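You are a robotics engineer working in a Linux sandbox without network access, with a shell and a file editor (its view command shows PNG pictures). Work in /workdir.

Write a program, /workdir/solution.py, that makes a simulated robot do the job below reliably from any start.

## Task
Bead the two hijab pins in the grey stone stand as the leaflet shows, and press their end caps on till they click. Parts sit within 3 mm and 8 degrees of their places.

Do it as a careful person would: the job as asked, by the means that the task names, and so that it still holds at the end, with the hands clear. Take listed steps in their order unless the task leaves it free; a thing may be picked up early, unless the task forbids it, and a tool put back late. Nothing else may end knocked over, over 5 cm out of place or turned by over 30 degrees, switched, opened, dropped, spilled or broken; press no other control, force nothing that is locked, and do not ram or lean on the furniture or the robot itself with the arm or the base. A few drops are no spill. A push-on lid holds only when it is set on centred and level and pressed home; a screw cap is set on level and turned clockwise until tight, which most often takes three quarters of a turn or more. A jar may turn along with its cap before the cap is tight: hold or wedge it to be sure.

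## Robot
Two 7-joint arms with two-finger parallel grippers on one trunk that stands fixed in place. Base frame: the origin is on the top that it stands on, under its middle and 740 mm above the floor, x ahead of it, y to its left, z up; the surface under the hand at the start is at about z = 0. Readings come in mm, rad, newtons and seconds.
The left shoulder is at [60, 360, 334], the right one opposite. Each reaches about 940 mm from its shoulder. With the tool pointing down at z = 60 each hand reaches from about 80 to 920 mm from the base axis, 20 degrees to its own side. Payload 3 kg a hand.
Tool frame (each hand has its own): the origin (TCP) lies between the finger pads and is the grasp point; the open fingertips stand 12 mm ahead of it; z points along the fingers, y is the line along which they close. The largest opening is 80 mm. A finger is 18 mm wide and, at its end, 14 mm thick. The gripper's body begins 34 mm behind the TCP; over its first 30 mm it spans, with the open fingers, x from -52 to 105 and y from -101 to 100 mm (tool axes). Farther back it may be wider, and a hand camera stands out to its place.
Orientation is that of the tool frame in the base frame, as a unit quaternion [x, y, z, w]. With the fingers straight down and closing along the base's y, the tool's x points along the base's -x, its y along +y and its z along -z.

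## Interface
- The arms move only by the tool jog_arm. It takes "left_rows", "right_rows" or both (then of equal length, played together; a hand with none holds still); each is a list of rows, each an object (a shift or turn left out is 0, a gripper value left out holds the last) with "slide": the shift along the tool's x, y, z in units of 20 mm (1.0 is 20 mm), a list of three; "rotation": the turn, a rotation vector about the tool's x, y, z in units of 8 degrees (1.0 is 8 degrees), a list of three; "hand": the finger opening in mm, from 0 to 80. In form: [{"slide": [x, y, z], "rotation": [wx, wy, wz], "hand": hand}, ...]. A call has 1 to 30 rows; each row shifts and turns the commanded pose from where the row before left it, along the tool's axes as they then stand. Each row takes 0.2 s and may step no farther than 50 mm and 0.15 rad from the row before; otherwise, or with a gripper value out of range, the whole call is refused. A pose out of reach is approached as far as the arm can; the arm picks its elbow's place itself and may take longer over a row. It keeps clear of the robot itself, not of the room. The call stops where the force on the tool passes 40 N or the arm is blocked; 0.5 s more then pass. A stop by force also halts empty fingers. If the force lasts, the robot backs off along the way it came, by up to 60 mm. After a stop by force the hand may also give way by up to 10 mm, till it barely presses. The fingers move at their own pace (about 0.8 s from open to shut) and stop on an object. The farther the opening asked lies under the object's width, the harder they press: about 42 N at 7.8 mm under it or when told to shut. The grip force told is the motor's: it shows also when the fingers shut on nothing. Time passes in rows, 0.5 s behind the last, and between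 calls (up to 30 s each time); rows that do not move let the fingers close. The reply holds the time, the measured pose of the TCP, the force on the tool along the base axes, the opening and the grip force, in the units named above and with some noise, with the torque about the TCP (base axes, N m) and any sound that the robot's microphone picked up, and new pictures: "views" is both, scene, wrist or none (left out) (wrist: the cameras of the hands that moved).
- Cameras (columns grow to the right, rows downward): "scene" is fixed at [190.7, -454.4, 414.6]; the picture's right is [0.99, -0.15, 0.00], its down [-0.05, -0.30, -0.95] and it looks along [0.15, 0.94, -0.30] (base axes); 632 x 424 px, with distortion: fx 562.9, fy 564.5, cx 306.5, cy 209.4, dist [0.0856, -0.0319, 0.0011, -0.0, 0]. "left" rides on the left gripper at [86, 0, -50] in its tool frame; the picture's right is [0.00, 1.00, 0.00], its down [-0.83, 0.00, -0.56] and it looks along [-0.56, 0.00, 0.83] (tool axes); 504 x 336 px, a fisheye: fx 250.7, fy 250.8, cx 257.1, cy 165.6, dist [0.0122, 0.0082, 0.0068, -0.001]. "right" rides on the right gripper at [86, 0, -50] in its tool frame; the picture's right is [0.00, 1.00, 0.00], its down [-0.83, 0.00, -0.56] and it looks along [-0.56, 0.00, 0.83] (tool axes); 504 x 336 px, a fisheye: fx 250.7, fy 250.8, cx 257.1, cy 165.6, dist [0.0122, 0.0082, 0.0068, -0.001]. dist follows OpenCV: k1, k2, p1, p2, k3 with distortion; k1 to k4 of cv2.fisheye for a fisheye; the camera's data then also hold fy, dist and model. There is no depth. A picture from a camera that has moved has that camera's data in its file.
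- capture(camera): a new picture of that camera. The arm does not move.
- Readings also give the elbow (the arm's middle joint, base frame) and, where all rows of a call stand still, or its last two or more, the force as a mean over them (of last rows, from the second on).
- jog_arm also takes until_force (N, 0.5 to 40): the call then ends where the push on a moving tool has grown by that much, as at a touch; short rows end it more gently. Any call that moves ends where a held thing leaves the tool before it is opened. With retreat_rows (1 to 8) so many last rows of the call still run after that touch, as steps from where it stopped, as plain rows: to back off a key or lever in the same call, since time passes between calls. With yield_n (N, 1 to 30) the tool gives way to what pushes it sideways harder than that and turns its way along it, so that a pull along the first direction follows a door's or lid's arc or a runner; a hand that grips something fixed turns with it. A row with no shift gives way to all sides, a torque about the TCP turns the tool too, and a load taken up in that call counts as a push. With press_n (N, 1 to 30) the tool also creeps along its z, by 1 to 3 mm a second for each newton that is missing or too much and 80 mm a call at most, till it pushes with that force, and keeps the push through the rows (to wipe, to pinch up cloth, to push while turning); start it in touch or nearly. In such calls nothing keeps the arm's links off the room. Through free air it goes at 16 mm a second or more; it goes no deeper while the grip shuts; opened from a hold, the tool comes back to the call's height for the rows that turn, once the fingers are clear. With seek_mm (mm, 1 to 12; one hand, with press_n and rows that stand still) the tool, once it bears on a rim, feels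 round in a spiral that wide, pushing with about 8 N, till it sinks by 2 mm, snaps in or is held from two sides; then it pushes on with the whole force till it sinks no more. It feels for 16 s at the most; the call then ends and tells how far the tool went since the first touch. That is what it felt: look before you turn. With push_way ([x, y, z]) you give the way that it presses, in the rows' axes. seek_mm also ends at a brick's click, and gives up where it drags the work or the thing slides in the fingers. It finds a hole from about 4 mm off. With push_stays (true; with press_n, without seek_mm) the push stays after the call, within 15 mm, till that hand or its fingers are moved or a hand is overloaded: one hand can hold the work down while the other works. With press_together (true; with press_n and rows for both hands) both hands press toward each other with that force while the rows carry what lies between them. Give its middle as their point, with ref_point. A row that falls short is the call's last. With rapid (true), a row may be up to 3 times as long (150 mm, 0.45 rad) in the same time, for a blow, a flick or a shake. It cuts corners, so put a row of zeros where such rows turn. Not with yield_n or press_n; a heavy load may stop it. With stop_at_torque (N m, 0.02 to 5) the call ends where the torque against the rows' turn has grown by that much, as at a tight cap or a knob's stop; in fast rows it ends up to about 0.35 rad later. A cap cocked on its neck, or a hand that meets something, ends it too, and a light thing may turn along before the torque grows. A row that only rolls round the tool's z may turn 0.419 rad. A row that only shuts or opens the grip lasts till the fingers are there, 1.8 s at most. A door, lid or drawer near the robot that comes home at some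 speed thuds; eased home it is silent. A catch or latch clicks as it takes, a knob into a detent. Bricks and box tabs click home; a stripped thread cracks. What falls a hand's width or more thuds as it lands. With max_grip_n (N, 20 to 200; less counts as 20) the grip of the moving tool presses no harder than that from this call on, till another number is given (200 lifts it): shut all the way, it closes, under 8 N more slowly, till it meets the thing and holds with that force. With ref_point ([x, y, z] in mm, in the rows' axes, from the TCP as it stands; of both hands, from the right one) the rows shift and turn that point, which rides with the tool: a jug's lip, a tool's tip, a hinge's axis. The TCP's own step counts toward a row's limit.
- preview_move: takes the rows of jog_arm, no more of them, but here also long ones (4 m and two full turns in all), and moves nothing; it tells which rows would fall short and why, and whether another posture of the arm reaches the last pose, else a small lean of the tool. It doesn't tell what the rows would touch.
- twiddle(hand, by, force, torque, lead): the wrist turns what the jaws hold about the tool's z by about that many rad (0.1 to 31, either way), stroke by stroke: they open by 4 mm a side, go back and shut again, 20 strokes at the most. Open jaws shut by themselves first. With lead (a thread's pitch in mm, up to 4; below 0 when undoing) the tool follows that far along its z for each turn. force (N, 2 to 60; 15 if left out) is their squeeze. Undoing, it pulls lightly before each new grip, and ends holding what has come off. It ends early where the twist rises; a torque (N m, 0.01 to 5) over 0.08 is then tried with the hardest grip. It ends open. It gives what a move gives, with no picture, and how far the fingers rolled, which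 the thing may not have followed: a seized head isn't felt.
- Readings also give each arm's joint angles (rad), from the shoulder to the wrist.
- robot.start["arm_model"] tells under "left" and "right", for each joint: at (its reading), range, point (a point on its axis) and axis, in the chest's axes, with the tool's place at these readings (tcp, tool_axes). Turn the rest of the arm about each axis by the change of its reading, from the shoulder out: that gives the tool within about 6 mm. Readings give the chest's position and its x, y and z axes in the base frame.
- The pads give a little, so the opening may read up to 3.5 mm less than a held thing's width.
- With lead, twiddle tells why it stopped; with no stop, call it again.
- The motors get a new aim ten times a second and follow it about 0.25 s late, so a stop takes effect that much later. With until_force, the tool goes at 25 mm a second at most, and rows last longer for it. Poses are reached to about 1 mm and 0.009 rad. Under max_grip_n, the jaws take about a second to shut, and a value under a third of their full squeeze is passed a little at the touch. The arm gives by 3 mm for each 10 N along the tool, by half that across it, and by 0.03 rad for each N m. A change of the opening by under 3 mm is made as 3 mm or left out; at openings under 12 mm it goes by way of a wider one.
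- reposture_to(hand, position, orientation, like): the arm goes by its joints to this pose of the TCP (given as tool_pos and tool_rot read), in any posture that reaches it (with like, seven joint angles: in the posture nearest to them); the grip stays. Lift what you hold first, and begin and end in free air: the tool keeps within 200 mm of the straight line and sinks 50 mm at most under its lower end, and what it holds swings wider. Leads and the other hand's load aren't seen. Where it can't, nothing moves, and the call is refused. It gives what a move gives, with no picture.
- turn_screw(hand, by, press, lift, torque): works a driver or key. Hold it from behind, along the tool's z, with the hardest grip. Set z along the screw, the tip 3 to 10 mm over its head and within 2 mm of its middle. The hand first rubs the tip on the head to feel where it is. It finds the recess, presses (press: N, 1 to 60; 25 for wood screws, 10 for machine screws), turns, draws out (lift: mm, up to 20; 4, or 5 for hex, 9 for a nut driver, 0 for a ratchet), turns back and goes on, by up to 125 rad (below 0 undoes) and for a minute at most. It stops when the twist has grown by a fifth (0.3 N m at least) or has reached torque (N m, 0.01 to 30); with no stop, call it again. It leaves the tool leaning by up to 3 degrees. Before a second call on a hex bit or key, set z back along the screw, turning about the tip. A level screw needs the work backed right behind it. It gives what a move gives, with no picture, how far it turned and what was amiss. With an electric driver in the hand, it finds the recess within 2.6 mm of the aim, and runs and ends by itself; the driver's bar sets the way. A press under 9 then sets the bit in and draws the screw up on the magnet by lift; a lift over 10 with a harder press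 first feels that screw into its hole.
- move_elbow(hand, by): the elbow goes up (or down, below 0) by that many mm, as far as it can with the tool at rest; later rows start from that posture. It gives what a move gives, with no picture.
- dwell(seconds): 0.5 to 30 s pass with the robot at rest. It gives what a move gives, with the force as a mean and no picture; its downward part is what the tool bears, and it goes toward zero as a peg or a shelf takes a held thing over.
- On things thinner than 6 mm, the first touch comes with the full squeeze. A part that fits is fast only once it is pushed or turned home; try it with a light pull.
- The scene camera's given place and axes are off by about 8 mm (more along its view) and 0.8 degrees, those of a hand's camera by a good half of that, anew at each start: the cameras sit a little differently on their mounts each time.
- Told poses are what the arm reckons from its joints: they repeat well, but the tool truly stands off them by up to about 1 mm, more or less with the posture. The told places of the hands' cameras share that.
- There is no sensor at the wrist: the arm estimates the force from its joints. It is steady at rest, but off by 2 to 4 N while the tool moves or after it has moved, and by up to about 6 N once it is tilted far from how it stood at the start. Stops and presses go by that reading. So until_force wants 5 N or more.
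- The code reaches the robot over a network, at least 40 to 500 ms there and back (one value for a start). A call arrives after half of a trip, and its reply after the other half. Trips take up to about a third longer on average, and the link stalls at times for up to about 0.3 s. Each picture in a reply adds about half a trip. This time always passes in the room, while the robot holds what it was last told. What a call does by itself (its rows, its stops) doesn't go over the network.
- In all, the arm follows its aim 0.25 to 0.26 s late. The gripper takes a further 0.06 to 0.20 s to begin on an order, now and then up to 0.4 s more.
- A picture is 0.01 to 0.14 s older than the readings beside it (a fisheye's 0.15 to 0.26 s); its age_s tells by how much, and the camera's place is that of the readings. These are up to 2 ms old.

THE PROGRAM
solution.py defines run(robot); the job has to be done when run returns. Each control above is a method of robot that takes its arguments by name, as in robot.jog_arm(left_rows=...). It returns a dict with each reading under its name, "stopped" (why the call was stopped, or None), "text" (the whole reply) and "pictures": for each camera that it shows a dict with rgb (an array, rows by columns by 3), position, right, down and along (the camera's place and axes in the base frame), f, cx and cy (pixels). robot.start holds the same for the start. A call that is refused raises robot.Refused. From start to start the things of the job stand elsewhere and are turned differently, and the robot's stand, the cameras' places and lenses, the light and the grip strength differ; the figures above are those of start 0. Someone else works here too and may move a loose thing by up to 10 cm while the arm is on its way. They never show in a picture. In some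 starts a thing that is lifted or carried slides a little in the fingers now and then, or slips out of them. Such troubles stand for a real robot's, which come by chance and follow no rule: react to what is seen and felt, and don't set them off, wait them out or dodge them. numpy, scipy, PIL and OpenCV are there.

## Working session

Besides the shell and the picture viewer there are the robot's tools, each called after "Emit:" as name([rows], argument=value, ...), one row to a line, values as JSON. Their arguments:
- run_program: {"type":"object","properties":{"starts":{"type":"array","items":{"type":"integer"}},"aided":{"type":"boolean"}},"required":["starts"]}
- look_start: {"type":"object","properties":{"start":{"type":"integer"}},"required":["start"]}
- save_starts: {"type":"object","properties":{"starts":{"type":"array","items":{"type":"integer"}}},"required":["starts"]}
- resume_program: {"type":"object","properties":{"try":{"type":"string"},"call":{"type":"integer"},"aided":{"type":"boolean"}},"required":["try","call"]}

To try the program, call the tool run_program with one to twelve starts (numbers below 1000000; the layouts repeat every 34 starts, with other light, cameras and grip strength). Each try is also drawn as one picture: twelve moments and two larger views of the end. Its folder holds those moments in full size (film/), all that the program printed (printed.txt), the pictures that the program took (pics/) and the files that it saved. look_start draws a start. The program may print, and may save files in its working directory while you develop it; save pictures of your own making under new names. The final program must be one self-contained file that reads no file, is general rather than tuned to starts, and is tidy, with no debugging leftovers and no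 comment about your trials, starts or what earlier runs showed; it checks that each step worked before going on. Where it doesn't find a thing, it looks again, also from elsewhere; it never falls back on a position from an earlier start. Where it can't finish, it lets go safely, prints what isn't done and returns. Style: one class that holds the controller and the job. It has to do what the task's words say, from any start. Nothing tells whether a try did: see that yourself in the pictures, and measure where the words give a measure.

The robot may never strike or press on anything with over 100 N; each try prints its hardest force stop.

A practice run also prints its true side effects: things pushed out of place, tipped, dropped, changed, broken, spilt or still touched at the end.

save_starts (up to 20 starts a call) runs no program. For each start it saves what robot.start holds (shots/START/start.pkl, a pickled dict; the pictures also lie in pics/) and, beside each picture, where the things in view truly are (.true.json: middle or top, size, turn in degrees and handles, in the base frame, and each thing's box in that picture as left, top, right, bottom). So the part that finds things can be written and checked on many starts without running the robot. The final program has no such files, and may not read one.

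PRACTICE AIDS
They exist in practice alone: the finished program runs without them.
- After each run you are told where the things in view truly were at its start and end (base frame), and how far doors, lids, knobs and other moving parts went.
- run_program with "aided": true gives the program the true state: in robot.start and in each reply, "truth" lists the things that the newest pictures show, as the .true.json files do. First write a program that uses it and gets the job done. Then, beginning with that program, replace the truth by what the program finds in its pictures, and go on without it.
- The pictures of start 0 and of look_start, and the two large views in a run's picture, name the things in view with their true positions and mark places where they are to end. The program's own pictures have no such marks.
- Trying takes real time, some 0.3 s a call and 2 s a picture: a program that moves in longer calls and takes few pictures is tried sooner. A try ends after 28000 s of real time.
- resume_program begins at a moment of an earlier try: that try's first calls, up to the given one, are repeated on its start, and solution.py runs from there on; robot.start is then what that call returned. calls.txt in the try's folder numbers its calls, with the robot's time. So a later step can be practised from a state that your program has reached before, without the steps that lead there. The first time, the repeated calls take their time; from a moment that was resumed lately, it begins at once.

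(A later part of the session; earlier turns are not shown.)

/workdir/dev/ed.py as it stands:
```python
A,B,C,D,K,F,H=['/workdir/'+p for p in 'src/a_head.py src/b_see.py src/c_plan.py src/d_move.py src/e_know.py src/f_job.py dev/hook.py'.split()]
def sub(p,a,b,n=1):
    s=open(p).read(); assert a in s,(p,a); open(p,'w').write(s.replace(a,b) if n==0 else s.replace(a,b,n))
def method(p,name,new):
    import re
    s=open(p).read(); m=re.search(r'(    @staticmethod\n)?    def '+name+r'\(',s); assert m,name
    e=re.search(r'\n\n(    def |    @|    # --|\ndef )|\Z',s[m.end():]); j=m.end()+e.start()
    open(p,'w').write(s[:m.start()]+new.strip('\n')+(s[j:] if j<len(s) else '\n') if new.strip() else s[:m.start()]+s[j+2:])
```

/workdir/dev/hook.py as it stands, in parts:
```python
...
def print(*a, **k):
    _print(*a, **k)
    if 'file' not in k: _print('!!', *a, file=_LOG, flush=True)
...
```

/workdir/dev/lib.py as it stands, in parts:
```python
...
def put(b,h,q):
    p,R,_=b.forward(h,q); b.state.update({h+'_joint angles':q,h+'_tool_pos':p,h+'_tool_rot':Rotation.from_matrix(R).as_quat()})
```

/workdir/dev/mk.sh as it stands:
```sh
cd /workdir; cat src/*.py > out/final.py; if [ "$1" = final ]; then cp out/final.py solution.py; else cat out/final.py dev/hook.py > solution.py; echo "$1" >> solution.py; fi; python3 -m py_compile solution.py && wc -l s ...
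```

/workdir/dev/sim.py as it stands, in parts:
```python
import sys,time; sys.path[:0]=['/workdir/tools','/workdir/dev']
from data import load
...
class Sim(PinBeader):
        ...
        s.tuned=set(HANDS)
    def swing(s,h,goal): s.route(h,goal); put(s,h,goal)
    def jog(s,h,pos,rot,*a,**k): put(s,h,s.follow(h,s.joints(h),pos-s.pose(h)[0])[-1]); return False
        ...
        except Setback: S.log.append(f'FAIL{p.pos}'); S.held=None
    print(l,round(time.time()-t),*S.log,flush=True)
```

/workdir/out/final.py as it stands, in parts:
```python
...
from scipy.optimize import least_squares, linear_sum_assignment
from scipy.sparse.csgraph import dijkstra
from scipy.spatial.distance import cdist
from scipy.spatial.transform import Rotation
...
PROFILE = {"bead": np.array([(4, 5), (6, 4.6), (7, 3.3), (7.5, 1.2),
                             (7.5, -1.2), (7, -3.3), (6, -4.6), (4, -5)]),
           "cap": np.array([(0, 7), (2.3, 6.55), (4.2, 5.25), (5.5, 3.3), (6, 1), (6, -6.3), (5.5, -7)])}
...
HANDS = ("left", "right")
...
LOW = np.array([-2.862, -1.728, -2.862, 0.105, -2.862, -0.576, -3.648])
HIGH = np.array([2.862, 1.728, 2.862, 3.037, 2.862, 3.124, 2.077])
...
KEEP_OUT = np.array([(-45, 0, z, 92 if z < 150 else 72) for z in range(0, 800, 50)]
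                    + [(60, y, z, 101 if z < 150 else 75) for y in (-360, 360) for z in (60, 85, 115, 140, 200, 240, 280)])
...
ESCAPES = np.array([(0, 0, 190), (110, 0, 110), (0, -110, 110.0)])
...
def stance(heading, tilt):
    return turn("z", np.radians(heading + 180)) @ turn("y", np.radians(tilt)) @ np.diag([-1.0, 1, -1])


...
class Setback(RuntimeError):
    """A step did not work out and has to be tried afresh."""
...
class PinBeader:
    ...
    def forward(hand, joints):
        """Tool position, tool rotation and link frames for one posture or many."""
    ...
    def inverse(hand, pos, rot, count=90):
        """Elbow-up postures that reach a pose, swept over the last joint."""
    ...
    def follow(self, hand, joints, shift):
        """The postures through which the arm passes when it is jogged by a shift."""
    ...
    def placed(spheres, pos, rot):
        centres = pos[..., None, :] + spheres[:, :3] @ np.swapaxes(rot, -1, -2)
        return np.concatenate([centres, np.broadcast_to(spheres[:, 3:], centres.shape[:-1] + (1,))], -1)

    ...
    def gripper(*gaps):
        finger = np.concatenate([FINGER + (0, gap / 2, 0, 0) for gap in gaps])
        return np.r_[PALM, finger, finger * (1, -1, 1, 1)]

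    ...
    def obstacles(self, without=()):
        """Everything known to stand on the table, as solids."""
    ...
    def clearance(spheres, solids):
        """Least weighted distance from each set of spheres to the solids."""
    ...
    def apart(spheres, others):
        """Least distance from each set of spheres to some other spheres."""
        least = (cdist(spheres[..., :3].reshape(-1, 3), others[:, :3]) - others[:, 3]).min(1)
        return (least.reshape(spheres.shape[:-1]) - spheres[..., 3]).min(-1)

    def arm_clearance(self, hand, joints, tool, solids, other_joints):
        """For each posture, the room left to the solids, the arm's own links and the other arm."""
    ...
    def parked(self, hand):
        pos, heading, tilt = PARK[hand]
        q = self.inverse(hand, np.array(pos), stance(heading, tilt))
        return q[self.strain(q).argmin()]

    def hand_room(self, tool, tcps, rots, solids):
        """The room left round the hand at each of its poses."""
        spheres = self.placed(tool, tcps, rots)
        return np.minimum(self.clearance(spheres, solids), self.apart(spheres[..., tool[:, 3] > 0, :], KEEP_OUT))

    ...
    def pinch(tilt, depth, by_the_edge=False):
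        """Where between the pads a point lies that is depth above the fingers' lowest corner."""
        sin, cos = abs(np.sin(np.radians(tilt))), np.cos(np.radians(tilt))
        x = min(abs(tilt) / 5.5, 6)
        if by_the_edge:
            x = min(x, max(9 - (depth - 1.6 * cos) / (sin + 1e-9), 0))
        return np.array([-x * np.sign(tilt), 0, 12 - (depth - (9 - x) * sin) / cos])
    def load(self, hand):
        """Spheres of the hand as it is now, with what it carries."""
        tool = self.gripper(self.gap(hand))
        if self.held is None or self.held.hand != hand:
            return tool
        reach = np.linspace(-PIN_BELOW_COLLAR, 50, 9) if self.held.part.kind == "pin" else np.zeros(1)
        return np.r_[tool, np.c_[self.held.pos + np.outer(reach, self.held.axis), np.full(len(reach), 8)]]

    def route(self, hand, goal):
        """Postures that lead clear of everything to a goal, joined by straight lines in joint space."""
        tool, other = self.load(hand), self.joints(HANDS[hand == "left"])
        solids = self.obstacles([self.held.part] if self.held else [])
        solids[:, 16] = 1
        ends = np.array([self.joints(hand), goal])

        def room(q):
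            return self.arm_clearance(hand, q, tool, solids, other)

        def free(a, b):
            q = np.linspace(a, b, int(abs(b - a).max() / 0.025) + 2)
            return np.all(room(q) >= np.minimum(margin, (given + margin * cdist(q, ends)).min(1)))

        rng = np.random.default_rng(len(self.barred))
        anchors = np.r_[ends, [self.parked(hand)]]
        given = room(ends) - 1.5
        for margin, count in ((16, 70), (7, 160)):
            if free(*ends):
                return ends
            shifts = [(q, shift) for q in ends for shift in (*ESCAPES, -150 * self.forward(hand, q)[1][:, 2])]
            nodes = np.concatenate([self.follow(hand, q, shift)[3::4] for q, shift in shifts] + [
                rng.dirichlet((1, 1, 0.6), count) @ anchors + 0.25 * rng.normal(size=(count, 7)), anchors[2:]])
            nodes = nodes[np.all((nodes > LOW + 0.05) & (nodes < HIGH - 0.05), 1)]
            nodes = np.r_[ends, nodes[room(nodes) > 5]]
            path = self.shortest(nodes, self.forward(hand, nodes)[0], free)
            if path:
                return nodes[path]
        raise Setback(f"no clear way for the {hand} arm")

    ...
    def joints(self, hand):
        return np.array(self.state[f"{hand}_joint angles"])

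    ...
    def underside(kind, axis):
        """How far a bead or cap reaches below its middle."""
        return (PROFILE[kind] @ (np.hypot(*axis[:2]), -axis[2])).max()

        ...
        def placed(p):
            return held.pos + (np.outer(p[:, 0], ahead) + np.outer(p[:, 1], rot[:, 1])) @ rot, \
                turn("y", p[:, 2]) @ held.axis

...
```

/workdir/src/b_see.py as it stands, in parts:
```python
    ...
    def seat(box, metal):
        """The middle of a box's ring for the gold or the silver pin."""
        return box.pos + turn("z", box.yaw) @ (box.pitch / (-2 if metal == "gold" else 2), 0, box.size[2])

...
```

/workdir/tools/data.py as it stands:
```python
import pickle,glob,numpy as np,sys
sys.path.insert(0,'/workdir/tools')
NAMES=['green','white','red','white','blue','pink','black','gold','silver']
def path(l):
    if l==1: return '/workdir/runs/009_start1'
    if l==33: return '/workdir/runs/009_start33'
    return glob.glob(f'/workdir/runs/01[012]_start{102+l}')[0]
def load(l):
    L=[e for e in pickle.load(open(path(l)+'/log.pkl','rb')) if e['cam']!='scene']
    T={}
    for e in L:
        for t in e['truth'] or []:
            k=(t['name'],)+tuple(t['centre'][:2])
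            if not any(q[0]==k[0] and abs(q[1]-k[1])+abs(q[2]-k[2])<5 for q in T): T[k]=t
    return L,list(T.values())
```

```bash
cd /workdir; cat > /tmp/e.py <<'E'
import sys; sys.path.insert(0,'/workdir/dev')
from ed import *
method(D,'route','''
    def route(self, hand, goal):
        """Postures that lead clear of everything to a goal, joined by straight lines in joint space."""
        tool, other = self.load(hand), self.joints(HANDS[hand == "left"])
        solids = self.obstacles([self.held.part] if self.held else [])
        solids[:, 16] = 1
        ends = np.array([self.joints(hand), goal])
        given = self.arm_clearance(hand, ends, tool, solids, other) - 1.5

        def advance(a, b):
            """How far the arm gets on the way from a to b; near the ends it needs no more room than it has there."""
            q = np.linspace(a, b, int(abs(b - a).max() / 0.025) + 2)
            needed = np.minimum(margin, (given + margin * cdist(q, ends)).min(1))
            clear = self.arm_clearance(hand, q, tool, solids, other) >= needed
            return b if clear.all() else q[max(clear.argmin() - 3, 0)]

        rng = np.random.default_rng(len(self.barred))
        escapes = np.array([self.follow(hand, q, shift)[k] for q in ends
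                            for shift in (*ESCAPES, -150 * self.forward(hand, q)[1][:, 2]) for k in (4, -1)])
        anchors = np.r_[ends, [self.parked(hand)]]
        for margin, count in ((16, 60), (7, 400)):
            scattered = (rng.dirichlet((0.7, 0.7, 0.7), (count, 7)) * anchors.T).sum(2) + rng.normal(0, 0.35, (count, 7))
            path = self.connect(ends, np.clip(np.r_[escapes, scattered], LOW + 0.05, HIGH - 0.05), advance)
            if path:
                return path
        raise Setback(f"no clear way for the {hand} arm")
''')
method(D,'shortest','''
    @staticmethod
    def connect(ends, targets, advance):
        """Grow branches from both ends toward targets until two meet; returns the chain without its detours."""
        trees = [[[end]] for end in ends]

        def grow(tree, target):
            branch = min(tree, key=lambda branch: np.linalg.norm(branch[-1] - target))
            reached = advance(branch[-1], target)
            if reached is target or abs(reached - branch[-1]).max() > 0.05:
                branch = branch + [reached]
                tree.append(branch)
            return branch

        for target, side in product([ends[0], *targets], (0, 1)):
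            branch = grow(trees[side], target)
            meeting = grow(trees[1 - side], branch[-1])
            if meeting[-1] is branch[-1]:
                chain = (branch + meeting[-2::-1])[::-1 if side else 1]
                path = [chain.pop(0)]
                while chain:
                    last = next((k for k in range(len(chain) - 1, 0, -1) if advance(path[-1], chain[k]) is chain[k]), 0)
                    path.append(chain[last])
                    del chain[:last + 1]
                return path
        return None
''')
sub(A,'from scipy.sparse.csgraph import dijkstra\n','')
E
python3 /tmp/e.py; sh dev/mk.sh
python3 - <<'E'
import re
s=open('/workdir/dev/sim.py').read()
s=s.replace("def swing(s,h,goal): s.route(h,goal); put(s,h,goal)","""len=0;n=0;top=0
    def swing(s,h,goal):
        P=np.array(s.route(h,goal)); put(s,h,goal); s.len+=abs(np.diff(P,axis=0)).max(1).sum()-abs(P[0]-P[-1]).max(); s.n+=len(P)-2""")
s=s.replace("round(time.time()-t),","round(time.time()-t),f'{S.len:.1f}/{S.n}',")
open('/workdir/dev/sim.py','w').write(s)
E
export OMP_NUM_THREADS=1; python3 dev/sim.py 22 9 0 3 6 > out/s0.txt 2>&1 & python3 dev/sim.py 26 11 7 8 > out/s1.txt 2>&1; wait; cat out/s0.txt out/s1.txt | sort -n
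```

```text
1511 solution.py
0 21 4.5/9 R[359 336]r20y0w0
3 23 6.3/19
6 28 2.7/8
7 17 9.0/19 R[156 431]l52y-30w0
8 26 5.1/19
9 28 12.4/31 R[518 233]r39y0w0
11 35 6.2/21 R[126 445]l52y-30w0
22 53 10.1/24 R[181 502]l27y-30w5
26 44 9.0/20 R[135 503]l27y-30w5
```

```bash
cd /workdir; cat > /tmp/a.py <<'E'
import sys; sys.path.insert(0,'dev')
import sim; from sim import *
for l,xy in ((14,(160,386)),(19,(155,440)),(19,(167,369)),(28,(137,272)),(22,(181,502)),(26,(135,503))):
    s=Sim(l); p=min(s.parts[2:],key=lambda p:np.linalg.norm(p.pos[:2]-xy))
    for pin in s.parts[:2]: pin.pos=s.seat(s.stand,pin.metal)
    print(l,p.kind,p.pos,'stand',s.stand.pos,np.degrees(s.stand.yaw),'block',s.block.pos,np.degrees(s.block.yaw),'edge',s.edge)
    for withpins in (1,0):
      out=[]
      sol=s.obstacles([p]+([] if withpins else s.parts[:2]))
      for tilt in (-33,-29,-22,-10,0,10,20,27,33,39,45,52):
        for sweep in (-30.5,-15,0,15,30.5):
            hold=s.pinch(tilt,min(s.underside(p.kind,p.axis)-1.3,5.2),True)+(0,sweep,0); tool=s.gripper(*(np.linspace(15,2*abs(sweep)+19,3) if sweep else (24,)))
            H=np.arange(0,360,5.); R=stance(H,tilt); T=p.pos-R@hold; sp=s.placed(tool,T,R)
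            a=s.clearance(sp,sol); k=s.apart(sp[:,tool[:,3]>0],KEEP_OUT); m=np.minimum(a,k); i=m.argmax()
            out.append((round(float(m[i]),1),tilt,sweep,int(H[i]),round(float(a[i])),round(float(k[i])),[len(s.inverse(h,T[i],R[i])) for h in HANDS]))
      print('  ',sorted(out)[::-1][:3])
E
OMP_NUM_THREADS=1 python3 /tmp/a.py
```

```text
14 cap [160. 386.   7.] stand [286. 320.   0.] 51.0 block [351. 179.   0.] 8.0 edge 575.0
   [(-2.9, 52, -30.5, 175, 0, -3, [31, 0]), (-7.0, 52, 15, 235, -4, -7, [30, 0]), (-7.3, 45, -30.5, 160, -7, -7, [22, 8])]
   [(-0.9, 52, -30.5, 170, 3, -1, [30, 0]), (-6.9, 52, -15, 150, -3, -7, [30, 13]), (-7.0, 52, 15, 235, -4, -7, [30, 0])]
19 bead [155. 440.   5.] stand [253. 336.   0.] 172.0 block [235. 132.   0.] 37.0 edge 525.0
   [(-0.9, -29, -30.5, 50, -1, 5, [18, 0]), (-2.1, -22, -30.5, 50, 0, -2, [31, 0]), (-6.6, -22, -15, 50, -5, -7, [31, 0])]
   [(-0.9, -29, -30.5, 50, -1, 5, [18, 0]), (-2.1, -22, -30.5, 50, 0, -2, [31, 0]), (-6.6, -22, -15, 50, -5, -7, [31, 0])]
19 cap [167. 369.   7.] stand [253. 336.   0.] 172.0 block [235. 132.   0.] 37.0 edge 525.0
   [(-14.1, -22, 30.5, 350, -7, -14, [34, 12]), (-14.3, -29, 15, 355, -14, -13, [22, 12]), (-14.8, -29, 30.5, 345, -15, -5, [22, 11])]
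   [(-10.5, -29, 30.5, 350, -11, -7, [22, 12]), (-13.0, -29, 15, 355, -12, -13, [22, 12]), (-14.1, -22, 30.5, 350, -6, -14, [34, 12])]
28 cap [137. 272.   7.] stand [309.  33.   0.] 176.0 block [210. 183.   0.] 1.0 edge 525.0
   [(-7.9, -29, 30.5, 325, -8, -6, [20, 26]), (-8.5, -29, -15, 350, -9, -8, [24, 23]), (-8.9, -29, 0, 340, -6, -9, [22, 23])]
   [(-7.9, -29, 30.5, 325, -8, -6, [20, 26]), (-8.5, -29, -15, 350, -9, -8, [24, 23]), (-8.9, -29, 0, 340, -6, -9, [22, 23])]
22 cap [181. 502.   7.] stand [259. 395.   0.] 131.0 block [242. 261.   0.] -38.0 edge 575.0
   [(16.8, 10, 15, 265, 17, 21, [35, 0]), (15.5, 10, 0, 275, 16, 20, [41, 0]), (14.0, 10, 30.5, 255, 14, 21, [38, 0])]
   [(19.9, 10, 30.5, 260, 20, 28, [38, 0]), (16.8, 10, 15, 265, 17, 21, [35, 0]), (15.5, 10, 0, 275, 16, 20, [41, 0])]
26 cap [135. 503.   7.] stand [232. 430.   0.] -155.0 block [246. 327.   0.] -10.0 edge 625.0
   [(16.3, 27, 30.5, 270, 16, 20, [24, 0]), (15.1, 27, 15, 285, 15, 20, [26, 0]), (14.3, 20, 15, 285, 15, 14, [25, 0])]
   [(21.6, 20, 30.5, 280, 22, 23, [28, 0]), (16.3, 27, 30.5, 270, 16, 20, [24, 0]), (15.8, 10, 30.5, 280, 21, 16, [44, 0])]
```

```bash
cd /workdir; cat > /tmp/a.py <<'E'
import sys; sys.path.insert(0,'dev')
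import sim; from sim import *
for l,xy in ((14,(160,386)),(19,(155,440)),(19,(167,369)),(28,(137,272)),(11,(126,445))):
    s=Sim(l); p=min(s.parts[2:],key=lambda p:np.linalg.norm(p.pos[:2]-xy))
    for pin in s.parts[:2]: pin.pos=s.seat(s.stand,pin.metal)
    print(l,p.kind,p.pos)
    for withpins in (1,0):
      out=[]
      sol=s.obstacles([q for q in s.parts[2:]]+([] if withpins else s.parts[:2])); r=PROFILE[p.kind][:,0].max()
      for tilt in (-33,-29,-22,-10,0,10,20,27,33,39,45,52):
        for gap in (0,40,80):
          for side in (1,-1):
            for face in (1,-1):
              if gap==0 and face<0: continue
              y=side*(gap/2+14+r+2 if face>0 else gap/2-r-2)
              hold=s.pinch(tilt,min(s.underside(p.kind,p.axis)-1.3,5.2),True)+(0,y,0); tool=s.gripper(gap)
              H=np.arange(0,360,5.); R=stance(H,tilt); d=R[:,:,1]*side*face
              m=np.min([s.hand_room(tool,p.pos-R@hold+k*d,R,sol) for k in (0,12,25)],0); i=m.argmax()
              out.append((round(float(m[i]),1),tilt,gap,int(y),int(H[i]),int(np.degrees(np.arctan2(d[i,1],d[i,0]))),[len(s.inverse(h,p.pos-R[i]@hold,R[i])) for h in HANDS]))
      print('  ',sorted(out)[::-1][:4])
E
OMP_NUM_THREADS=1 python3 /tmp/a.py
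```

```text
14 cap [160. 386.   7.]
   [(-0.6, 52, 80, -62, 170, -100, [30, 0]), (-2.1, 52, 80, -32, 175, 84, [31, 0]), (-3.8, 45, 80, -62, 160, -110, [29, 0]), (-5.3, -29, 80, 62, 350, -100, [22, 0])]
   [(1.6, 52, 80, -62, 170, -100, [30, 0]), (-0.0, 52, 80, -32, 170, 80, [30, 0]), (-2.3, 45, 80, -62, 160, -110, [29, 0]), (-5.3, -29, 80, 62, 350, -100, [22, 0])]
19 bead [155. 440.   5.]
   [(-2.8, -10, 80, -63, 60, 149, [38, 0]), (-3.0, -22, 80, -30, 55, -35, [31, 0]), (-3.0, -22, 80, -63, 55, 145, [29, 0]), (-3.5, -29, 80, -63, 55, 145, [20, 0])]
   [(-2.8, -10, 80, -63, 60, 149, [38, 0]), (-3.0, -22, 80, -30, 55, -35, [31, 0]), (-3.0, -22, 80, -63, 55, 145, [29, 0]), (-3.5, -29, 80, -63, 55, 145, [20, 0])]
19 cap [167. 369.   7.]
   [(-8.2, -22, 80, 62, 345, -105, [33, 5]), (-12.9, -22, 80, 32, 345, 75, [34, 11]), (-15.3, -29, 80, 32, 345, 75, [22, 11]), (-15.7, -29, 80, 62, 345, -105, [21, 4])]
   [(-8.2, -22, 80, 62, 345, -105, [33, 5]), (-10.5, -29, 80, 62, 350, -100, [20, 0]), (-10.5, -29, 80, 32, 350, 80, [22, 12]), (-12.6, -29, 40, 42, 355, -95, [22, 6])]
28 cap [137. 272.   7.]
   [(-6.9, -29, 80, 62, 325, -124, [19, 22]), (-7.1, -29, 80, 32, 325, 55, [20, 26]), (-9.8, -29, 40, 42, 330, -119, [20, 24]), (-10.0, 39, 80, -62, 115, -155, [24, 59])]
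   [(-6.9, -29, 80, 62, 325, -124, [19, 22]), (-7.1, -29, 80, 32, 325, 55, [20, 26]), (-9.8, -29, 40, 42, 330, -119, [20, 24]), (-10.0, 39, 80, -62, 115, -155, [24, 59])]
11 cap [126. 445.   7.]
   [(5.9, 52, 80, -62, 210, -59, [30, 0]), (5.8, 52, 80, 62, 255, 165, [30, 0]), (3.5, 52, 80, -32, 205, 115, [30, 0]), (3.4, 52, 80, 32, 255, -14, [29, 0])]
   [(5.9, 52, 80, -62, 210, -59, [30, 0]), (5.8, 52, 80, 62, 255, 165, [30, 0]), (3.5, 52, 80, -32, 205, 115, [30, 0]), (3.4, 52, 80, 32, 255, -14, [29, 0])]
```

Emit:
look_start(start=19)

```text
time_s: 0.0
left_tool_pos: [376.8, 414.6, 303.4]
left_tool_rot: [0.003, 1.0, 0.0, -0.001]
left_wrist_force: [0.0, 0.0, 0.0]
left_ft_torque: [0.0, 0.0, 0.0]
left_finger_gap: 80.0
left_grasp_force: 0.0
left_joint angles: [-0.243, -0.703, 0.07, 2.789, 0.051, 1.056, -0.22]
left_elbow: [-75.9, 321.1, 627.9]
right_tool_pos: [545.2, 42.5, 273.9]
right_tool_rot: [0.0, 1.0, 0.0, 0.001]
right_wrist_force: [0.0, 0.0, 0.0]
right_ft_torque: [0.0, 0.0, 0.0]
right_finger_gap: 80.0
right_grasp_force: 0.0
right_joint angles: [0.621, 0.3, 0.079, 1.824, -0.03, 1.019, 0.71]
right_elbow: [195.8, -254.9, 612.0]
chest position: [-0.0, -0.0, 334.0]
chest axes: [[1.0, -0.0002, 0.0], [0.0002, 1.0, 0.0], [0.0, 0.0, 1.0]]
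pictures: runs/024_start19/pics/000_scene.png, runs/024_start19/pics/000_right.png, runs/024_start19/pics/000_left.png
```

View /workdir/runs/024_start19/pics/000_scene.png

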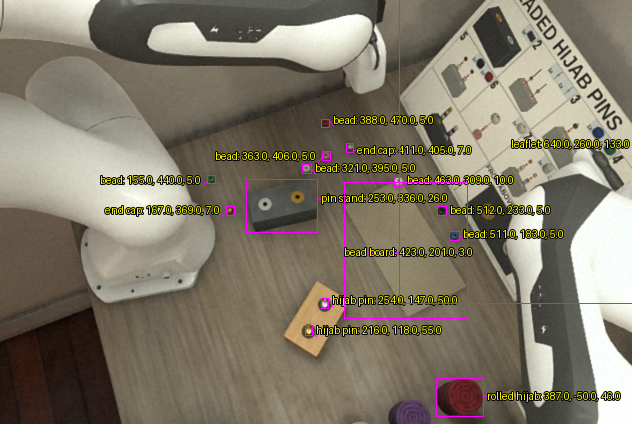

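Emit:
run_program(starts=[0,6,8,9,11,13,22,26,31,33], aided=true)

```text
start 0: the program ran to its end; ended at 706 s after 462 calls; force stops 0; side effects: none; picture: runs/025_start0/film.png
truly, at the start (base frame, mm): pin stand middle [347.0, 565.0, 26.0], turned -4.0 degrees; hijab pin middle [233.0, 190.0, 55.0], turned -65.0 degrees; bead middle [541.0, 291.0, 5.0], turned 4.0 degrees; bead middle [546.0, 408.0, 5.0], turned -148.0 degrees; bead middle [399.0, 415.0, 10.0], turned -40.0 degrees; bead middle [561.0, 345.0, 5.0], turned -157.0 degrees; hijab pin middle [276.0, 210.0, 50.0], turned -65.0 degrees; bead middle [545.0, 480.0, 5.0], turned -164.0 degrees; bead middle [484.0, 326.0, 10.0], turned 94.0 degrees; bead middle [359.0, 336.0, 8.0], turned -108.0 degrees; end cap middle [193.0, 514.0, 7.0], turned 74.0 degrees; end cap middle [307.0, 371.0, 7.0], turned 167.0 degrees; rolled hijab middle [437.0, 50.0, 46.0], turned -115.0 degrees; rolled hijab middle [437.0, -30.0, 46.0], turned 44.0 degrees; rolled hijab middle [357.0, 50.0, 46.0], turned 178.0 degrees; rolled hijab middle [357.0, -30.0, 46.0], turned -23.0 degrees
truly, at the end (base frame, mm): pin stand middle [347.0, 565.0, 26.0], turned -4.0 degrees; hijab pin middle [319.0, 567.0, 57.0], turned 3.0 degrees; bead middle [319.0, 568.0, 66.0], turned 26.0 degrees; bead middle [320.0, 568.0, 96.0], turned -58.0 degrees; bead middle [320.0, 568.0, 86.0], turned -148.0 degrees; bead middle [319.0, 568.0, 76.0], turned -77.0 degrees; hijab pin middle [375.0, 563.0, 52.0], turned -86.0 degrees; bead middle [375.0, 563.0, 66.0], turned -72.0 degrees; bead middle [376.0, 564.0, 76.0], turned 63.0 degrees; bead middle [375.0, 564.0, 86.0], turned -142.0 degrees; end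 cap middle [319.0, 567.0, 109.0], turned 24.0 degrees; end cap middle [375.0, 563.0, 99.0], turned 116.0 degrees; bamboo organiser middle [336.0, -220.0, 32.0], turned -90.0 degrees; rolled hijab middle [357.0, -30.0, 46.0], turned -23.0 degrees; rolled hijab middle [277.0, -30.0, 46.0], turned -90.0 degrees; rolled hijab middle [437.0, -30.0, 46.0], turned 44.0 degrees
Both pins are beaded and capped.
cpu 54

start 6: the program ran to its end; ended at 510 s after 410 calls; force stops 0; side effects: none; picture: runs/025_start6/film.png
truly, at the start (base frame, mm): pin stand middle [225.0, 424.0, 26.0], turned 128.0 degrees; hijab pin middle [265.0, 274.0, 55.0], turned -113.0 degrees; bead middle [465.0, 366.0, 10.0], turned 97.0 degrees; bead middle [502.0, 295.0, 10.0], turned 59.0 degrees; bead middle [450.0, 567.0, 5.0], turned 106.0 degrees; bead middle [322.0, 343.0, 5.0], turned 96.0 degrees; hijab pin middle [309.0, 256.0, 50.0], turned -113.0 degrees; bead middle [411.0, 192.0, 5.0], turned 24.0 degrees; bead middle [503.0, 429.0, 10.0], turned -138.0 degrees; bead middle [225.0, 569.0, 5.0], turned -100.0 degrees; end cap middle [315.0, 440.0, 7.0], turned 113.0 degrees; end cap middle [396.0, 476.0, 7.0], turned -63.0 degrees; rolled hijab middle [437.0, 100.0, 46.0], turned -115.0 degrees; rolled hijab middle [437.0, 20.0, 46.0], turned 44.0 degrees; rolled hijab middle [357.0, 100.0, 46.0], turned 178.0 degrees; rolled hijab middle [357.0, 20.0, 46.0], turned -23.0 degrees
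truly, at the end (base frame, mm): pin stand middle [225.0, 424.0, 26.0], turned 128.0 degrees; hijab pin middle [242.0, 402.0, 57.0], turned 5.0 degrees; bead middle [243.0, 402.0, 66.0], turned 81.0 degrees; bead middle [243.0, 402.0, 96.0], turned 98.0 degrees; bead middle [243.0, 402.0, 86.0], turned 119.0 degrees; bead middle [243.0, 402.0, 76.0], turned 77.0 degrees; hijab pin middle [208.0, 446.0, 52.0], turned -35.0 degrees; bead middle [208.0, 445.0, 66.0], turned 49.0 degrees; bead middle [208.0, 445.0, 76.0], turned -177.0 degrees; bead middle [208.0, 445.0, 86.0], turned -46.0 degrees; end cap middle [242.0, 402.0, 109.0], turned 133.0 degrees; end cap middle [237.0, 504.0, 6.0], turned 37.0 degrees; bamboo organiser middle [336.0, -170.0, 32.0], turned -90.0 degrees; rolled hijab middle [357.0, 20.0, 46.0], turned -23.0 degrees; rolled hijab middle [277.0, 20.0, 46.0], turned -90.0 degrees; rolled hijab middle [437.0, 20.0, 46.0], turned 44.0 degrees
Both pins are beaded and capped.
cpu 58

start 8: the program ran to its end; ended at 621 s after 495 calls; force stops 0; side effects: none; picture: runs/025_start8/film.png
truly, at the start (base frame, mm): pin stand middle [215.0, 334.0, 26.0], turned -76.0 degrees; hijab pin middle [204.0, 215.0, 55.0], turned -108.0 degrees; bead middle [275.0, 420.0, 5.0], turned -96.0 degrees; bead middle [212.0, 105.0, 5.0], turned 100.0 degrees; bead middle [525.0, 247.0, 10.0], turned -108.0 degrees; bead middle [542.0, 122.0, 5.0], turned 136.0 degrees; hijab pin middle [249.0, 200.0, 50.0], turned -108.0 degrees; bead middle [314.0, 340.0, 5.0], turned -139.0 degrees; bead middle [538.0, 181.0, 10.0], turned -81.0 degrees; bead middle [397.0, 423.0, 5.0], turned -81.0 degrees; end cap middle [214.0, 458.0, 7.0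], turned 105.0 degrees; end cap middle [442.0, 389.0, 7.0], turned 178.0 degrees; rolled hijab middle [437.0, 0.0, 46.0], turned -115.0 degrees; rolled hijab middle [437.0, -80.0, 46.0], turned 44.0 degrees; rolled hijab middle [357.0, 0.0, 46.0], turned 178.0 degrees; rolled hijab middle [357.0, -80.0, 46.0], turned -23.0 degrees
truly, at the end (base frame, mm): pin stand middle [215.0, 334.0, 26.0], turned -76.0 degrees; bead middle [209.0, 360.0, 66.0], turned -84.0 degrees; bead middle [209.0, 361.0, 76.0], turned 151.0 degrees; bead middle [209.0, 360.0, 86.0], turned -9.0 degrees; bead middle [208.0, 360.0, 96.0], turned -46.0 degrees; hijab pin middle [221.0, 306.0, 52.0], turned 179.0 degrees; bead middle [220.0, 306.0, 66.0], turned -126.0 degrees; bead middle [221.0, 306.0, 76.0], turned 34.0 degrees; bead middle [221.0, 306.0, 86.0], turned -44.0 degrees; end cap middle [208.0, 360.0, 109.0], turned 84.0 degrees; end cap middle [221.0, 306.0, 99.0], turned 175.0 degrees; rolled hijab middle [357.0, -80.0, 46.0], turned -23.0 degrees; rolled hijab middle [277.0, -80.0, 46.0], turned -90.0 degrees; rolled hijab middle [437.0, -80.0, 46.0], turned 44.0 degrees; bamboo organiser middle [336.0, -270.0, 32.0], turned -90.0 degrees; rolled hijab middle [357.0, 0.0, 46.0], turned 178.0 degrees
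Setback: the fingers did not close rightly on the pink bead.
Both pins are beaded and capped.
cpu 55

start 9: the program ran to its end; ended at 702 s after 458 calls; force stops 0; side effects: none; picture: runs/025_start9/film.png
truly, at the start (base frame, mm): pin stand middle [70.0, 147.0, 26.0], turned -117.0 degrees; hijab pin middle [246.0, 90.0, 55.0], turned -84.0 degrees; bead middle [465.0, 397.0, 5.0], turned 31.0 degrees; bead middle [199.0, 277.0, 5.0], turned -31.0 degrees; bead middle [332.0, 290.0, 5.0], turned -154.0 degrees; bead middle [518.0, 233.0, 5.0], turned -159.0 degrees; hijab pin middle [293.0, 95.0, 50.0], turned -84.0 degrees; bead middle [263.0, 277.0, 5.0], turned 63.0 degrees; bead middle [415.0, 57.0, 5.0], turned 62.0 degrees; bead middle [264.0, 195.0, 5.0], turned 131.0 degrees; end cap middle [316.0, 408.0, 7.0], turned 27.0 degrees; end cap middle [234.0, 326.0, 7.0], turned -55.0 degrees; leaflet middle [641.0, 270.0, 133.0], turned -90.0 degrees; rolled hijab middle [387.0, -50.0, 46.0], turned -115.0 degrees; bead board middle [437.0, 240.0, 3.0], turned -90.0 degrees; rolled hijab middle [387.0, -130.0, 46.0], turned 44.0 degrees
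truly, at the end (base frame, mm): pin stand middle [70.0, 147.0, 26.0], turned -117.0 degrees; bead middle [82.0, 172.0, 66.0], turned 136.0 degrees; bead middle [83.0, 173.0, 96.0], turned -72.0 degrees; bead middle [83.0, 172.0, 86.0], turned -177.0 degrees; bead middle [83.0, 172.0, 76.0], turned 2.0 degrees; hijab pin middle [57.0, 123.0, 52.0], turned -10.0 degrees; bead middle [56.0, 122.0, 66.0], turned 156.0 degrees; bead middle [56.0, 122.0, 76.0], turned 61.0 degrees; bead middle [57.0, 123.0, 86.0], turned 111.0 degrees; end cap middle [83.0, 172.0, 109.0], turned 55.0 degrees; end cap middle [57.0, 123.0, 99.0], turned 5.0 degrees; rolled hijab middle [307.0, -130.0, 46.0], turned -23.0 degrees; rolled hijab middle [387.0, -130.0, 46.0], turned 44.0 degrees; rolled hijab middle [227.0, -130.0, 46.0], turned -90.0 degrees; rolled hijab middle [307.0, -50.0, 46.0], turned 178.0 degrees; rolled hijab middle [387.0, -50.0, 46.0], turned -115.0 degrees
Both pins are beaded and capped.
cpu 72

start 11: the program ran to its end; ended at 699 s after 527 calls; force stops 0; side effects: none; picture: runs/025_start11/film.png
truly, at the start (base frame, mm): pin stand middle [307.0, 361.0, 26.0], turned 180.0 degrees; hijab pin middle [213.0, 283.0, 55.0], turned -100.0 degrees; bead middle [354.0, 520.0, 5.0], turned 147.0 degrees; bead middle [437.0, 315.0, 10.0], turned 95.0 degrees; bead middle [371.0, 442.0, 5.0], turned 127.0 degrees; bead middle [513.0, 186.0, 5.0], turned 100.0 degrees; hijab pin middle [260.0, 275.0, 50.0], turned -100.0 degrees; bead middle [430.0, 554.0, 5.0], turned 50.0 degrees; bead middle [497.0, 299.0, 10.0], turned 61.0 degrees; bead middle [313.0, 457.0, 5.0], turned 133.0 degrees; end cap middle [374.0, 483.0, 7.0], turned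 178.0 degrees; rolled hijab middle [437.0, 20.0, 46.0], turned 44.0 degrees; long divider middle [509.0, -45.0, 35.0], turned -90.0 degrees; long divider middle [544.0, -45.0, 35.0], turned -90.0 degrees; rolled hijab middle [437.0, 100.0, 46.0], turned -115.0 degrees; divider holder middle [527.0, -45.0, 9.0], turned -90.0 degrees
truly, at the end (base frame, mm): pin stand middle [307.0, 361.0, 26.0], turned 180.0 degrees; hijab pin middle [335.0, 361.0, 57.0], turned -137.0 degrees; bead middle [335.0, 362.0, 66.0], turned -135.0 degrees; bead middle [335.0, 362.0, 76.0], turned 126.0 degrees; bead middle [335.0, 361.0, 86.0], turned 77.0 degrees; bead middle [336.0, 362.0, 96.0], turned 71.0 degrees; hijab pin middle [279.0, 361.0, 52.0], turned 108.0 degrees; bead middle [278.0, 361.0, 66.0], turned -144.0 degrees; bead middle [280.0, 361.0, 76.0], turned 62.0 degrees; bead middle [279.0, 362.0, 86.0], turned 95.0 degrees; end cap middle [335.0, 361.0, 109.0], turned -136.0 degrees; end cap middle [279.0, 361.0, 99.0], turned -171.0 degrees; bamboo organiser middle [336.0, -170.0, 32.0], turned -90.0 degrees; rolled hijab middle [357.0, 20.0, 46.0], turned -23.0 degrees; rolled hijab middle [277.0, 20.0, 46.0], turned -90.0 degrees; rolled hijab middle [437.0, 20.0, 46.0], turned 44.0 degrees
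Both pins are beaded and capped.
cpu 63

start 13: the program ran to its end; ended at 618 s after 536 calls; force stops 0; side effects: none; picture: runs/025_start13/film.png
truly, at the start (base frame, mm): pin stand middle [334.0, 291.0, 26.0], turned -157.0 degrees; hijab pin middle [320.0, 124.0, 55.0], turned -59.0 degrees; bead middle [551.0, 217.0, 10.0], turned -78.0 degrees; bead middle [295.0, 413.0, 5.0], turned 95.0 degrees; bead middle [486.0, 343.0, 10.0], turned 168.0 degrees; bead middle [526.0, 350.0, 8.0], turned 51.0 degrees; hijab pin middle [361.0, 149.0, 50.0], turned -59.0 degrees; bead middle [325.0, 508.0, 5.0], turned -29.0 degrees; bead middle [579.0, 275.0, 8.0], turned -41.0 degrees; bead middle [448.0, 462.0, 5.0], turned 147.0 degrees; end cap middle [199.0, 360.0, 7.0], turned 37.0 degrees; end cap middle [368.0, 449.0, 7.0], turned 107.0 degrees; rolled hijab middle [437.0, 0.0, 46.0], turned -115.0 degrees; rolled hijab middle [437.0, -80.0, 46.0], turned 44.0 degrees; rolled hijab middle [357.0, 0.0, 46.0], turned 178.0 degrees; rolled hijab middle [357.0, -80.0, 46.0], turned -23.0 degrees
truly, at the end (base frame, mm): pin stand middle [334.0, 291.0, 26.0], turned -157.0 degrees; hijab pin middle [360.0, 302.0, 57.0], turned -53.0 degrees; bead middle [360.0, 303.0, 66.0], turned 65.0 degrees; bead middle [361.0, 302.0, 76.0], turned 24.0 degrees; bead middle [360.0, 302.0, 86.0], turned 167.0 degrees; bead middle [361.0, 303.0, 96.0], turned -22.0 degrees; hijab pin middle [308.0, 280.0, 52.0], turned -41.0 degrees; bead middle [308.0, 281.0, 66.0], turned -24.0 degrees; bead middle [308.0, 280.0, 76.0], turned 48.0 degrees; bead middle [308.0, 280.0, 86.0], turned 46.0 degrees; end cap middle [360.0, 302.0, 109.0], turned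 37.0 degrees; end cap middle [308.0, 280.0, 99.0], turned -14.0 degrees; rolled hijab middle [357.0, -80.0, 46.0], turned -23.0 degrees; rolled hijab middle [277.0, -80.0, 46.0], turned -90.0 degrees; rolled hijab middle [437.0, -80.0, 46.0], turned 44.0 degrees; bamboo organiser middle [336.0, -270.0, 32.0], turned -90.0 degrees
Both pins are beaded and capped.
cpu 51

start 22: the program ran to its end; ended at 738 s after 544 calls; force stops 0; side effects: none; picture: runs/025_start22/film.png
truly, at the start (base frame, mm): pin stand middle [259.0, 395.0, 26.0], turned 131.0 degrees; hijab pin middle [223.0, 276.0, 55.0], turned -128.0 degrees; bead middle [469.0, 135.0, 10.0], turned 138.0 degrees; bead middle [477.0, 261.0, 10.0], turned -158.0 degrees; bead middle [440.0, 398.0, 5.0], turned -86.0 degrees; bead middle [326.0, 255.0, 5.0], turned -168.0 degrees; hijab pin middle [261.0, 246.0, 50.0], turned -128.0 degrees; bead middle [412.0, 337.0, 5.0], turned 111.0 degrees; bead middle [378.0, 411.0, 5.0], turned -17.0 degrees; bead middle [534.0, 415.0, 5.0], turned 106.0 degrees; end cap middle [181.0, 502.0, 7.0], turned 8.0 degrees; end cap middle [390.0, 461.0, 7.0], turned 24.0 degrees; rolled hijab middle [437.0, 0.0, 46.0], turned -115.0 degrees; rolled hijab middle [437.0, -80.0, 46.0], turned 44.0 degrees; wooden block middle [242.0, 261.0, 25.0], turned -38.0 degrees; rolled hijab middle [357.0, 0.0, 46.0], turned 178.0 degrees
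truly, at the end (base frame, mm): pin stand middle [259.0, 395.0, 26.0], turned 131.0 degrees; hijab pin middle [278.0, 374.0, 57.0], turned -91.0 degrees; bead middle [278.0, 374.0, 66.0], turned 68.0 degrees; bead middle [278.0, 373.0, 76.0], turned -158.0 degrees; bead middle [278.0, 374.0, 86.0], turned -77.0 degrees; bead middle [278.0, 373.0, 96.0], turned -147.0 degrees; hijab pin middle [240.0, 416.0, 52.0], turned -28.0 degrees; bead middle [240.0, 415.0, 66.0], turned 166.0 degrees; bead middle [240.0, 415.0, 76.0], turned -9.0 degrees; bead middle [240.0, 415.0, 86.0], turned 4.0 degrees; end cap middle [278.0, 374.0, 109.0], turned 64.0 degrees; end cap middle [245.0, 430.0, 58.0], turned 151.0 degrees; rolled hijab middle [357.0, -80.0, 46.0], turned -23.0 degrees; rolled hijab middle [277.0, -80.0, 46.0], turned -90.0 degrees; rolled hijab middle [437.0, -80.0, 46.0], turned 44.0 degrees; bamboo organiser middle [336.0, -270.0, 32.0], turned -90.0 degrees
Both pins are beaded and capped.
cpu 88

start 26: the program ran to its end; ended at 129 s after 81 calls; force stops 0; side effects: none; picture: runs/025_start26/film.png
truly, at the start (base frame, mm): pin stand middle [232.0, 430.0, 26.0], turned -155.0 degrees; hijab pin middle [223.0, 331.0, 55.0], turned -100.0 degrees; bead middle [386.0, 480.0, 5.0], turned 21.0 degrees; bead middle [414.0, 145.0, 5.0], turned -98.0 degrees; bead middle [509.0, 186.0, 5.0], turned 25.0 degrees; bead middle [473.0, 150.0, 5.0], turned 136.0 degrees; hijab pin middle [270.0, 323.0, 50.0], turned -100.0 degrees; bead middle [514.0, 316.0, 5.0], turned 145.0 degrees; bead middle [344.0, 236.0, 5.0], turned -142.0 degrees; bead middle [327.0, 439.0, 5.0], turned -88.0 degrees; end cap middle [135.0, 503.0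, 7.0], turned -85.0 degrees; end cap middle [286.0, 531.0, 7.0], turned 109.0 degrees; long divider middle [494.0, -95.0, 35.0], turned -90.0 degrees; rolled hijab middle [387.0, 50.0, 46.0], turned -115.0 degrees; rolled hijab middle [387.0, -30.0, 46.0], turned 44.0 degrees; long divider middle [459.0, -95.0, 35.0], turned -90.0 degrees
truly, at the end (base frame, mm): pin stand middle [232.0, 430.0, 26.0], turned -155.0 degrees; hijab pin middle [257.0, 442.0, 57.0], turned -158.0 degrees; bead middle [386.0, 480.0, 5.0], turned 21.0 degrees; bead middle [414.0, 145.0, 5.0], turned -98.0 degrees; bead middle [509.0, 186.0, 5.0], turned 25.0 degrees; bead middle [473.0, 150.0, 5.0], turned 136.0 degrees; hijab pin middle [269.0, 323.0, 50.0], turned -99.0 degrees; bead middle [514.0, 316.0, 5.0], turned 145.0 degrees; bead middle [344.0, 236.0, 5.0], turned -142.0 degrees; bead middle [327.0, 439.0, 5.0], turned -88.0 degrees; end cap middle [135.0, 503.0, 7.0], turned -85.0 degrees; end cap middle [286.0, 531.0, 7.0], turned 109.0 degrees; rolled hijab middle [307.0, -30.0, 46.0], turned -23.0 degrees; bamboo organiser middle [286.0, -220.0, 32.0], turned -90.0 degrees; rolled hijab middle [387.0, -30.0, 46.0], turned 44.0 degrees; long divider middle [459.0, -95.0, 35.0], turned -90.0 degrees
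Setback: no hand can move the silver pin.
Setback: no hand can move the silver pin.
Setback: no hand can move the silver pin.
Setback: no hand can move the silver pin.
Setback: no hand can move the silver pin.
Setback: no hand can move the silver pin.
Setback: no hand can move the silver pin.
Setback: no hand can move the silver pin.
Setback: no hand can move the silver pin.
Giving up: a step keeps failing.
Not done: silver pin (silver pin), green bead (gold pin), blue bead (silver pin), white bead (gold pin), pink bead (silver pin), red bead (gold pin), black bead (silver pin), white bead (gold pin), gold cap (gold pin), silver cap (silver pin)
cpu 141

start 31: the program ran to its end; ended at 695 s after 503 calls; force stops 0; side effects: none; picture: runs/025_start31/film.png
truly, at the start (base frame, mm): pin stand middle [244.0, 331.0, 26.0], turned 17.0 degrees; hijab pin middle [268.0, 194.0, 55.0], turned -77.0 degrees; bead middle [232.0, 262.0, 5.0], turned 1.0 degrees; bead middle [416.0, 95.0, 5.0], turned 71.0 degrees; bead middle [336.0, 295.0, 5.0], turned 169.0 degrees; bead middle [270.0, 82.0, 5.0], turned 52.0 degrees; hijab pin middle [315.0, 204.0, 50.0], turned -77.0 degrees; bead middle [260.0, 119.0, 5.0], turned 168.0 degrees; bead middle [272.0, 436.0, 5.0], turned -101.0 degrees; bead middle [405.0, 356.0, 8.0], turned 27.0 degrees; end cap middle [337.0, 345.0, 7.0], turned 161.0 degrees; end cap middle [410.0, 409.0, 7.0], turned 65.0 degrees; leaflet middle [624.0, 226.0, 133.0], turned -85.0 degrees; rolled hijab middle [387.0, -50.0, 46.0], turned -115.0 degrees; rolled hijab middle [387.0, -130.0, 46.0], turned 44.0 degrees; long divider middle [494.0, -195.0, 35.0], turned -90.0 degrees
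truly, at the end (base frame, mm): pin stand middle [244.0, 331.0, 26.0], turned 17.0 degrees; hijab pin middle [218.0, 322.0, 57.0], turned 29.0 degrees; bead middle [218.0, 323.0, 66.0], turned 92.0 degrees; bead middle [218.0, 323.0, 76.0], turned 82.0 degrees; bead middle [218.0, 323.0, 86.0], turned -179.0 degrees; bead middle [218.0, 323.0, 96.0], turned 141.0 degrees; bead middle [271.0, 340.0, 66.0], turned -145.0 degrees; bead middle [272.0, 340.0, 76.0], turned 23.0 degrees; bead middle [272.0, 341.0, 86.0], turned 132.0 degrees; end cap middle [218.0, 322.0, 109.0], turned 131.0 degrees; end cap middle [271.0, 340.0, 99.0], turned 95.0 degrees; rolled hijab middle [307.0, -130.0, 46.0], turned -23.0 degrees; rolled hijab middle [387.0, -130.0, 46.0], turned 44.0 degrees; rolled hijab middle [227.0, -130.0, 46.0], turned -90.0 degrees; rolled hijab middle [307.0, -50.0, 46.0], turned 178.0 degrees; rolled hijab middle [387.0, -50.0, 46.0], turned -115.0 degrees
Both pins are beaded and capped.
cpu 50

start 33: the program ran to its end; ended at 1854 s after 1288 calls; force stops 0; side effects: none; picture: runs/025_start33/film.png
truly, at the start (base frame, mm): pin stand middle [208.0, 270.0, 26.0], turned 22.0 degrees; hijab pin middle [233.0, 125.0, 55.0], turned -71.0 degrees; bead middle [323.0, 17.0, 5.0], turned 170.0 degrees; bead middle [320.0, 496.0, 5.0], turned 17.0 degrees; bead middle [508.0, 206.0, 5.0], turned 128.0 degrees; bead middle [432.0, 118.0, 7.0], turned 9.0 degrees; hijab pin middle [278.0, 140.0, 50.0], turned -71.0 degrees; bead middle [331.0, 326.0, 5.0], turned 144.0 degrees; bead middle [348.0, 64.0, 5.0], turned 120.0 degrees; bead middle [360.0, 412.0, 5.0], turned -20.0 degrees; end cap middle [236.0, 408.0, 7.0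], turned -25.0 degrees; end cap middle [236.0, 345.0, 7.0], turned 54.0 degrees; leaflet middle [642.0, 298.0, 133.0], turned -91.0 degrees; rolled hijab middle [387.0, -50.0, 46.0], turned -115.0 degrees; bead board middle [437.0, 240.0, 3.0], turned -90.0 degrees; rolled hijab middle [387.0, -130.0, 46.0], turned 44.0 degrees
truly, at the end (base frame, mm): pin stand middle [208.0, 270.0, 26.0], turned 22.0 degrees; hijab pin middle [182.0, 260.0, 57.0], turned 28.0 degrees; bead middle [182.0, 260.0, 66.0], turned -12.0 degrees; bead middle [320.0, 496.0, 5.0], turned 17.0 degrees; bead middle [508.0, 206.0, 5.0], turned 128.0 degrees; bead middle [432.0, 118.0, 7.0], turned 9.0 degrees; hijab pin middle [234.0, 280.0, 52.0], turned 59.0 degrees; bead middle [234.0, 280.0, 66.0], turned -179.0 degrees; bead middle [348.0, 64.0, 5.0], turned 120.0 degrees; bead middle [360.0, 412.0, 5.0], turned -20.0 degrees; end cap middle [236.0, 408.0, 7.0], turned -25.0 degrees; end cap middle [236.0, 345.0, 7.0], turned 54.0 degrees; rolled hijab middle [307.0, -130.0, 46.0], turned -23.0 degrees; rolled hijab middle [387.0, -130.0, 46.0], turned 44.0 degrees; rolled hijab middle [227.0, -130.0, 46.0], turned -90.0 degrees; rolled hijab middle [307.0, -50.0, 46.0], turned 178.0 degrees
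Setback: the white bead could not be picked up.
Setback: the white bead could not be picked up.
Setback: the white bead could not be picked up.
Setback: the white bead could not be picked up.
Setback: the white bead could not be picked up.
Setback: the white bead could not be picked up.
Setback: the white bead could not be picked up.
Setback: the white bead could not be picked up.
Setback: the white bead could not be picked up.
Giving up: a step keeps failing.
Not done: white bead (gold pin), pink bead (silver pin), red bead (gold pin), black bead (silver pin), white bead (gold pin), gold cap (gold pin), silver cap (silver pin)
cpu 196
```

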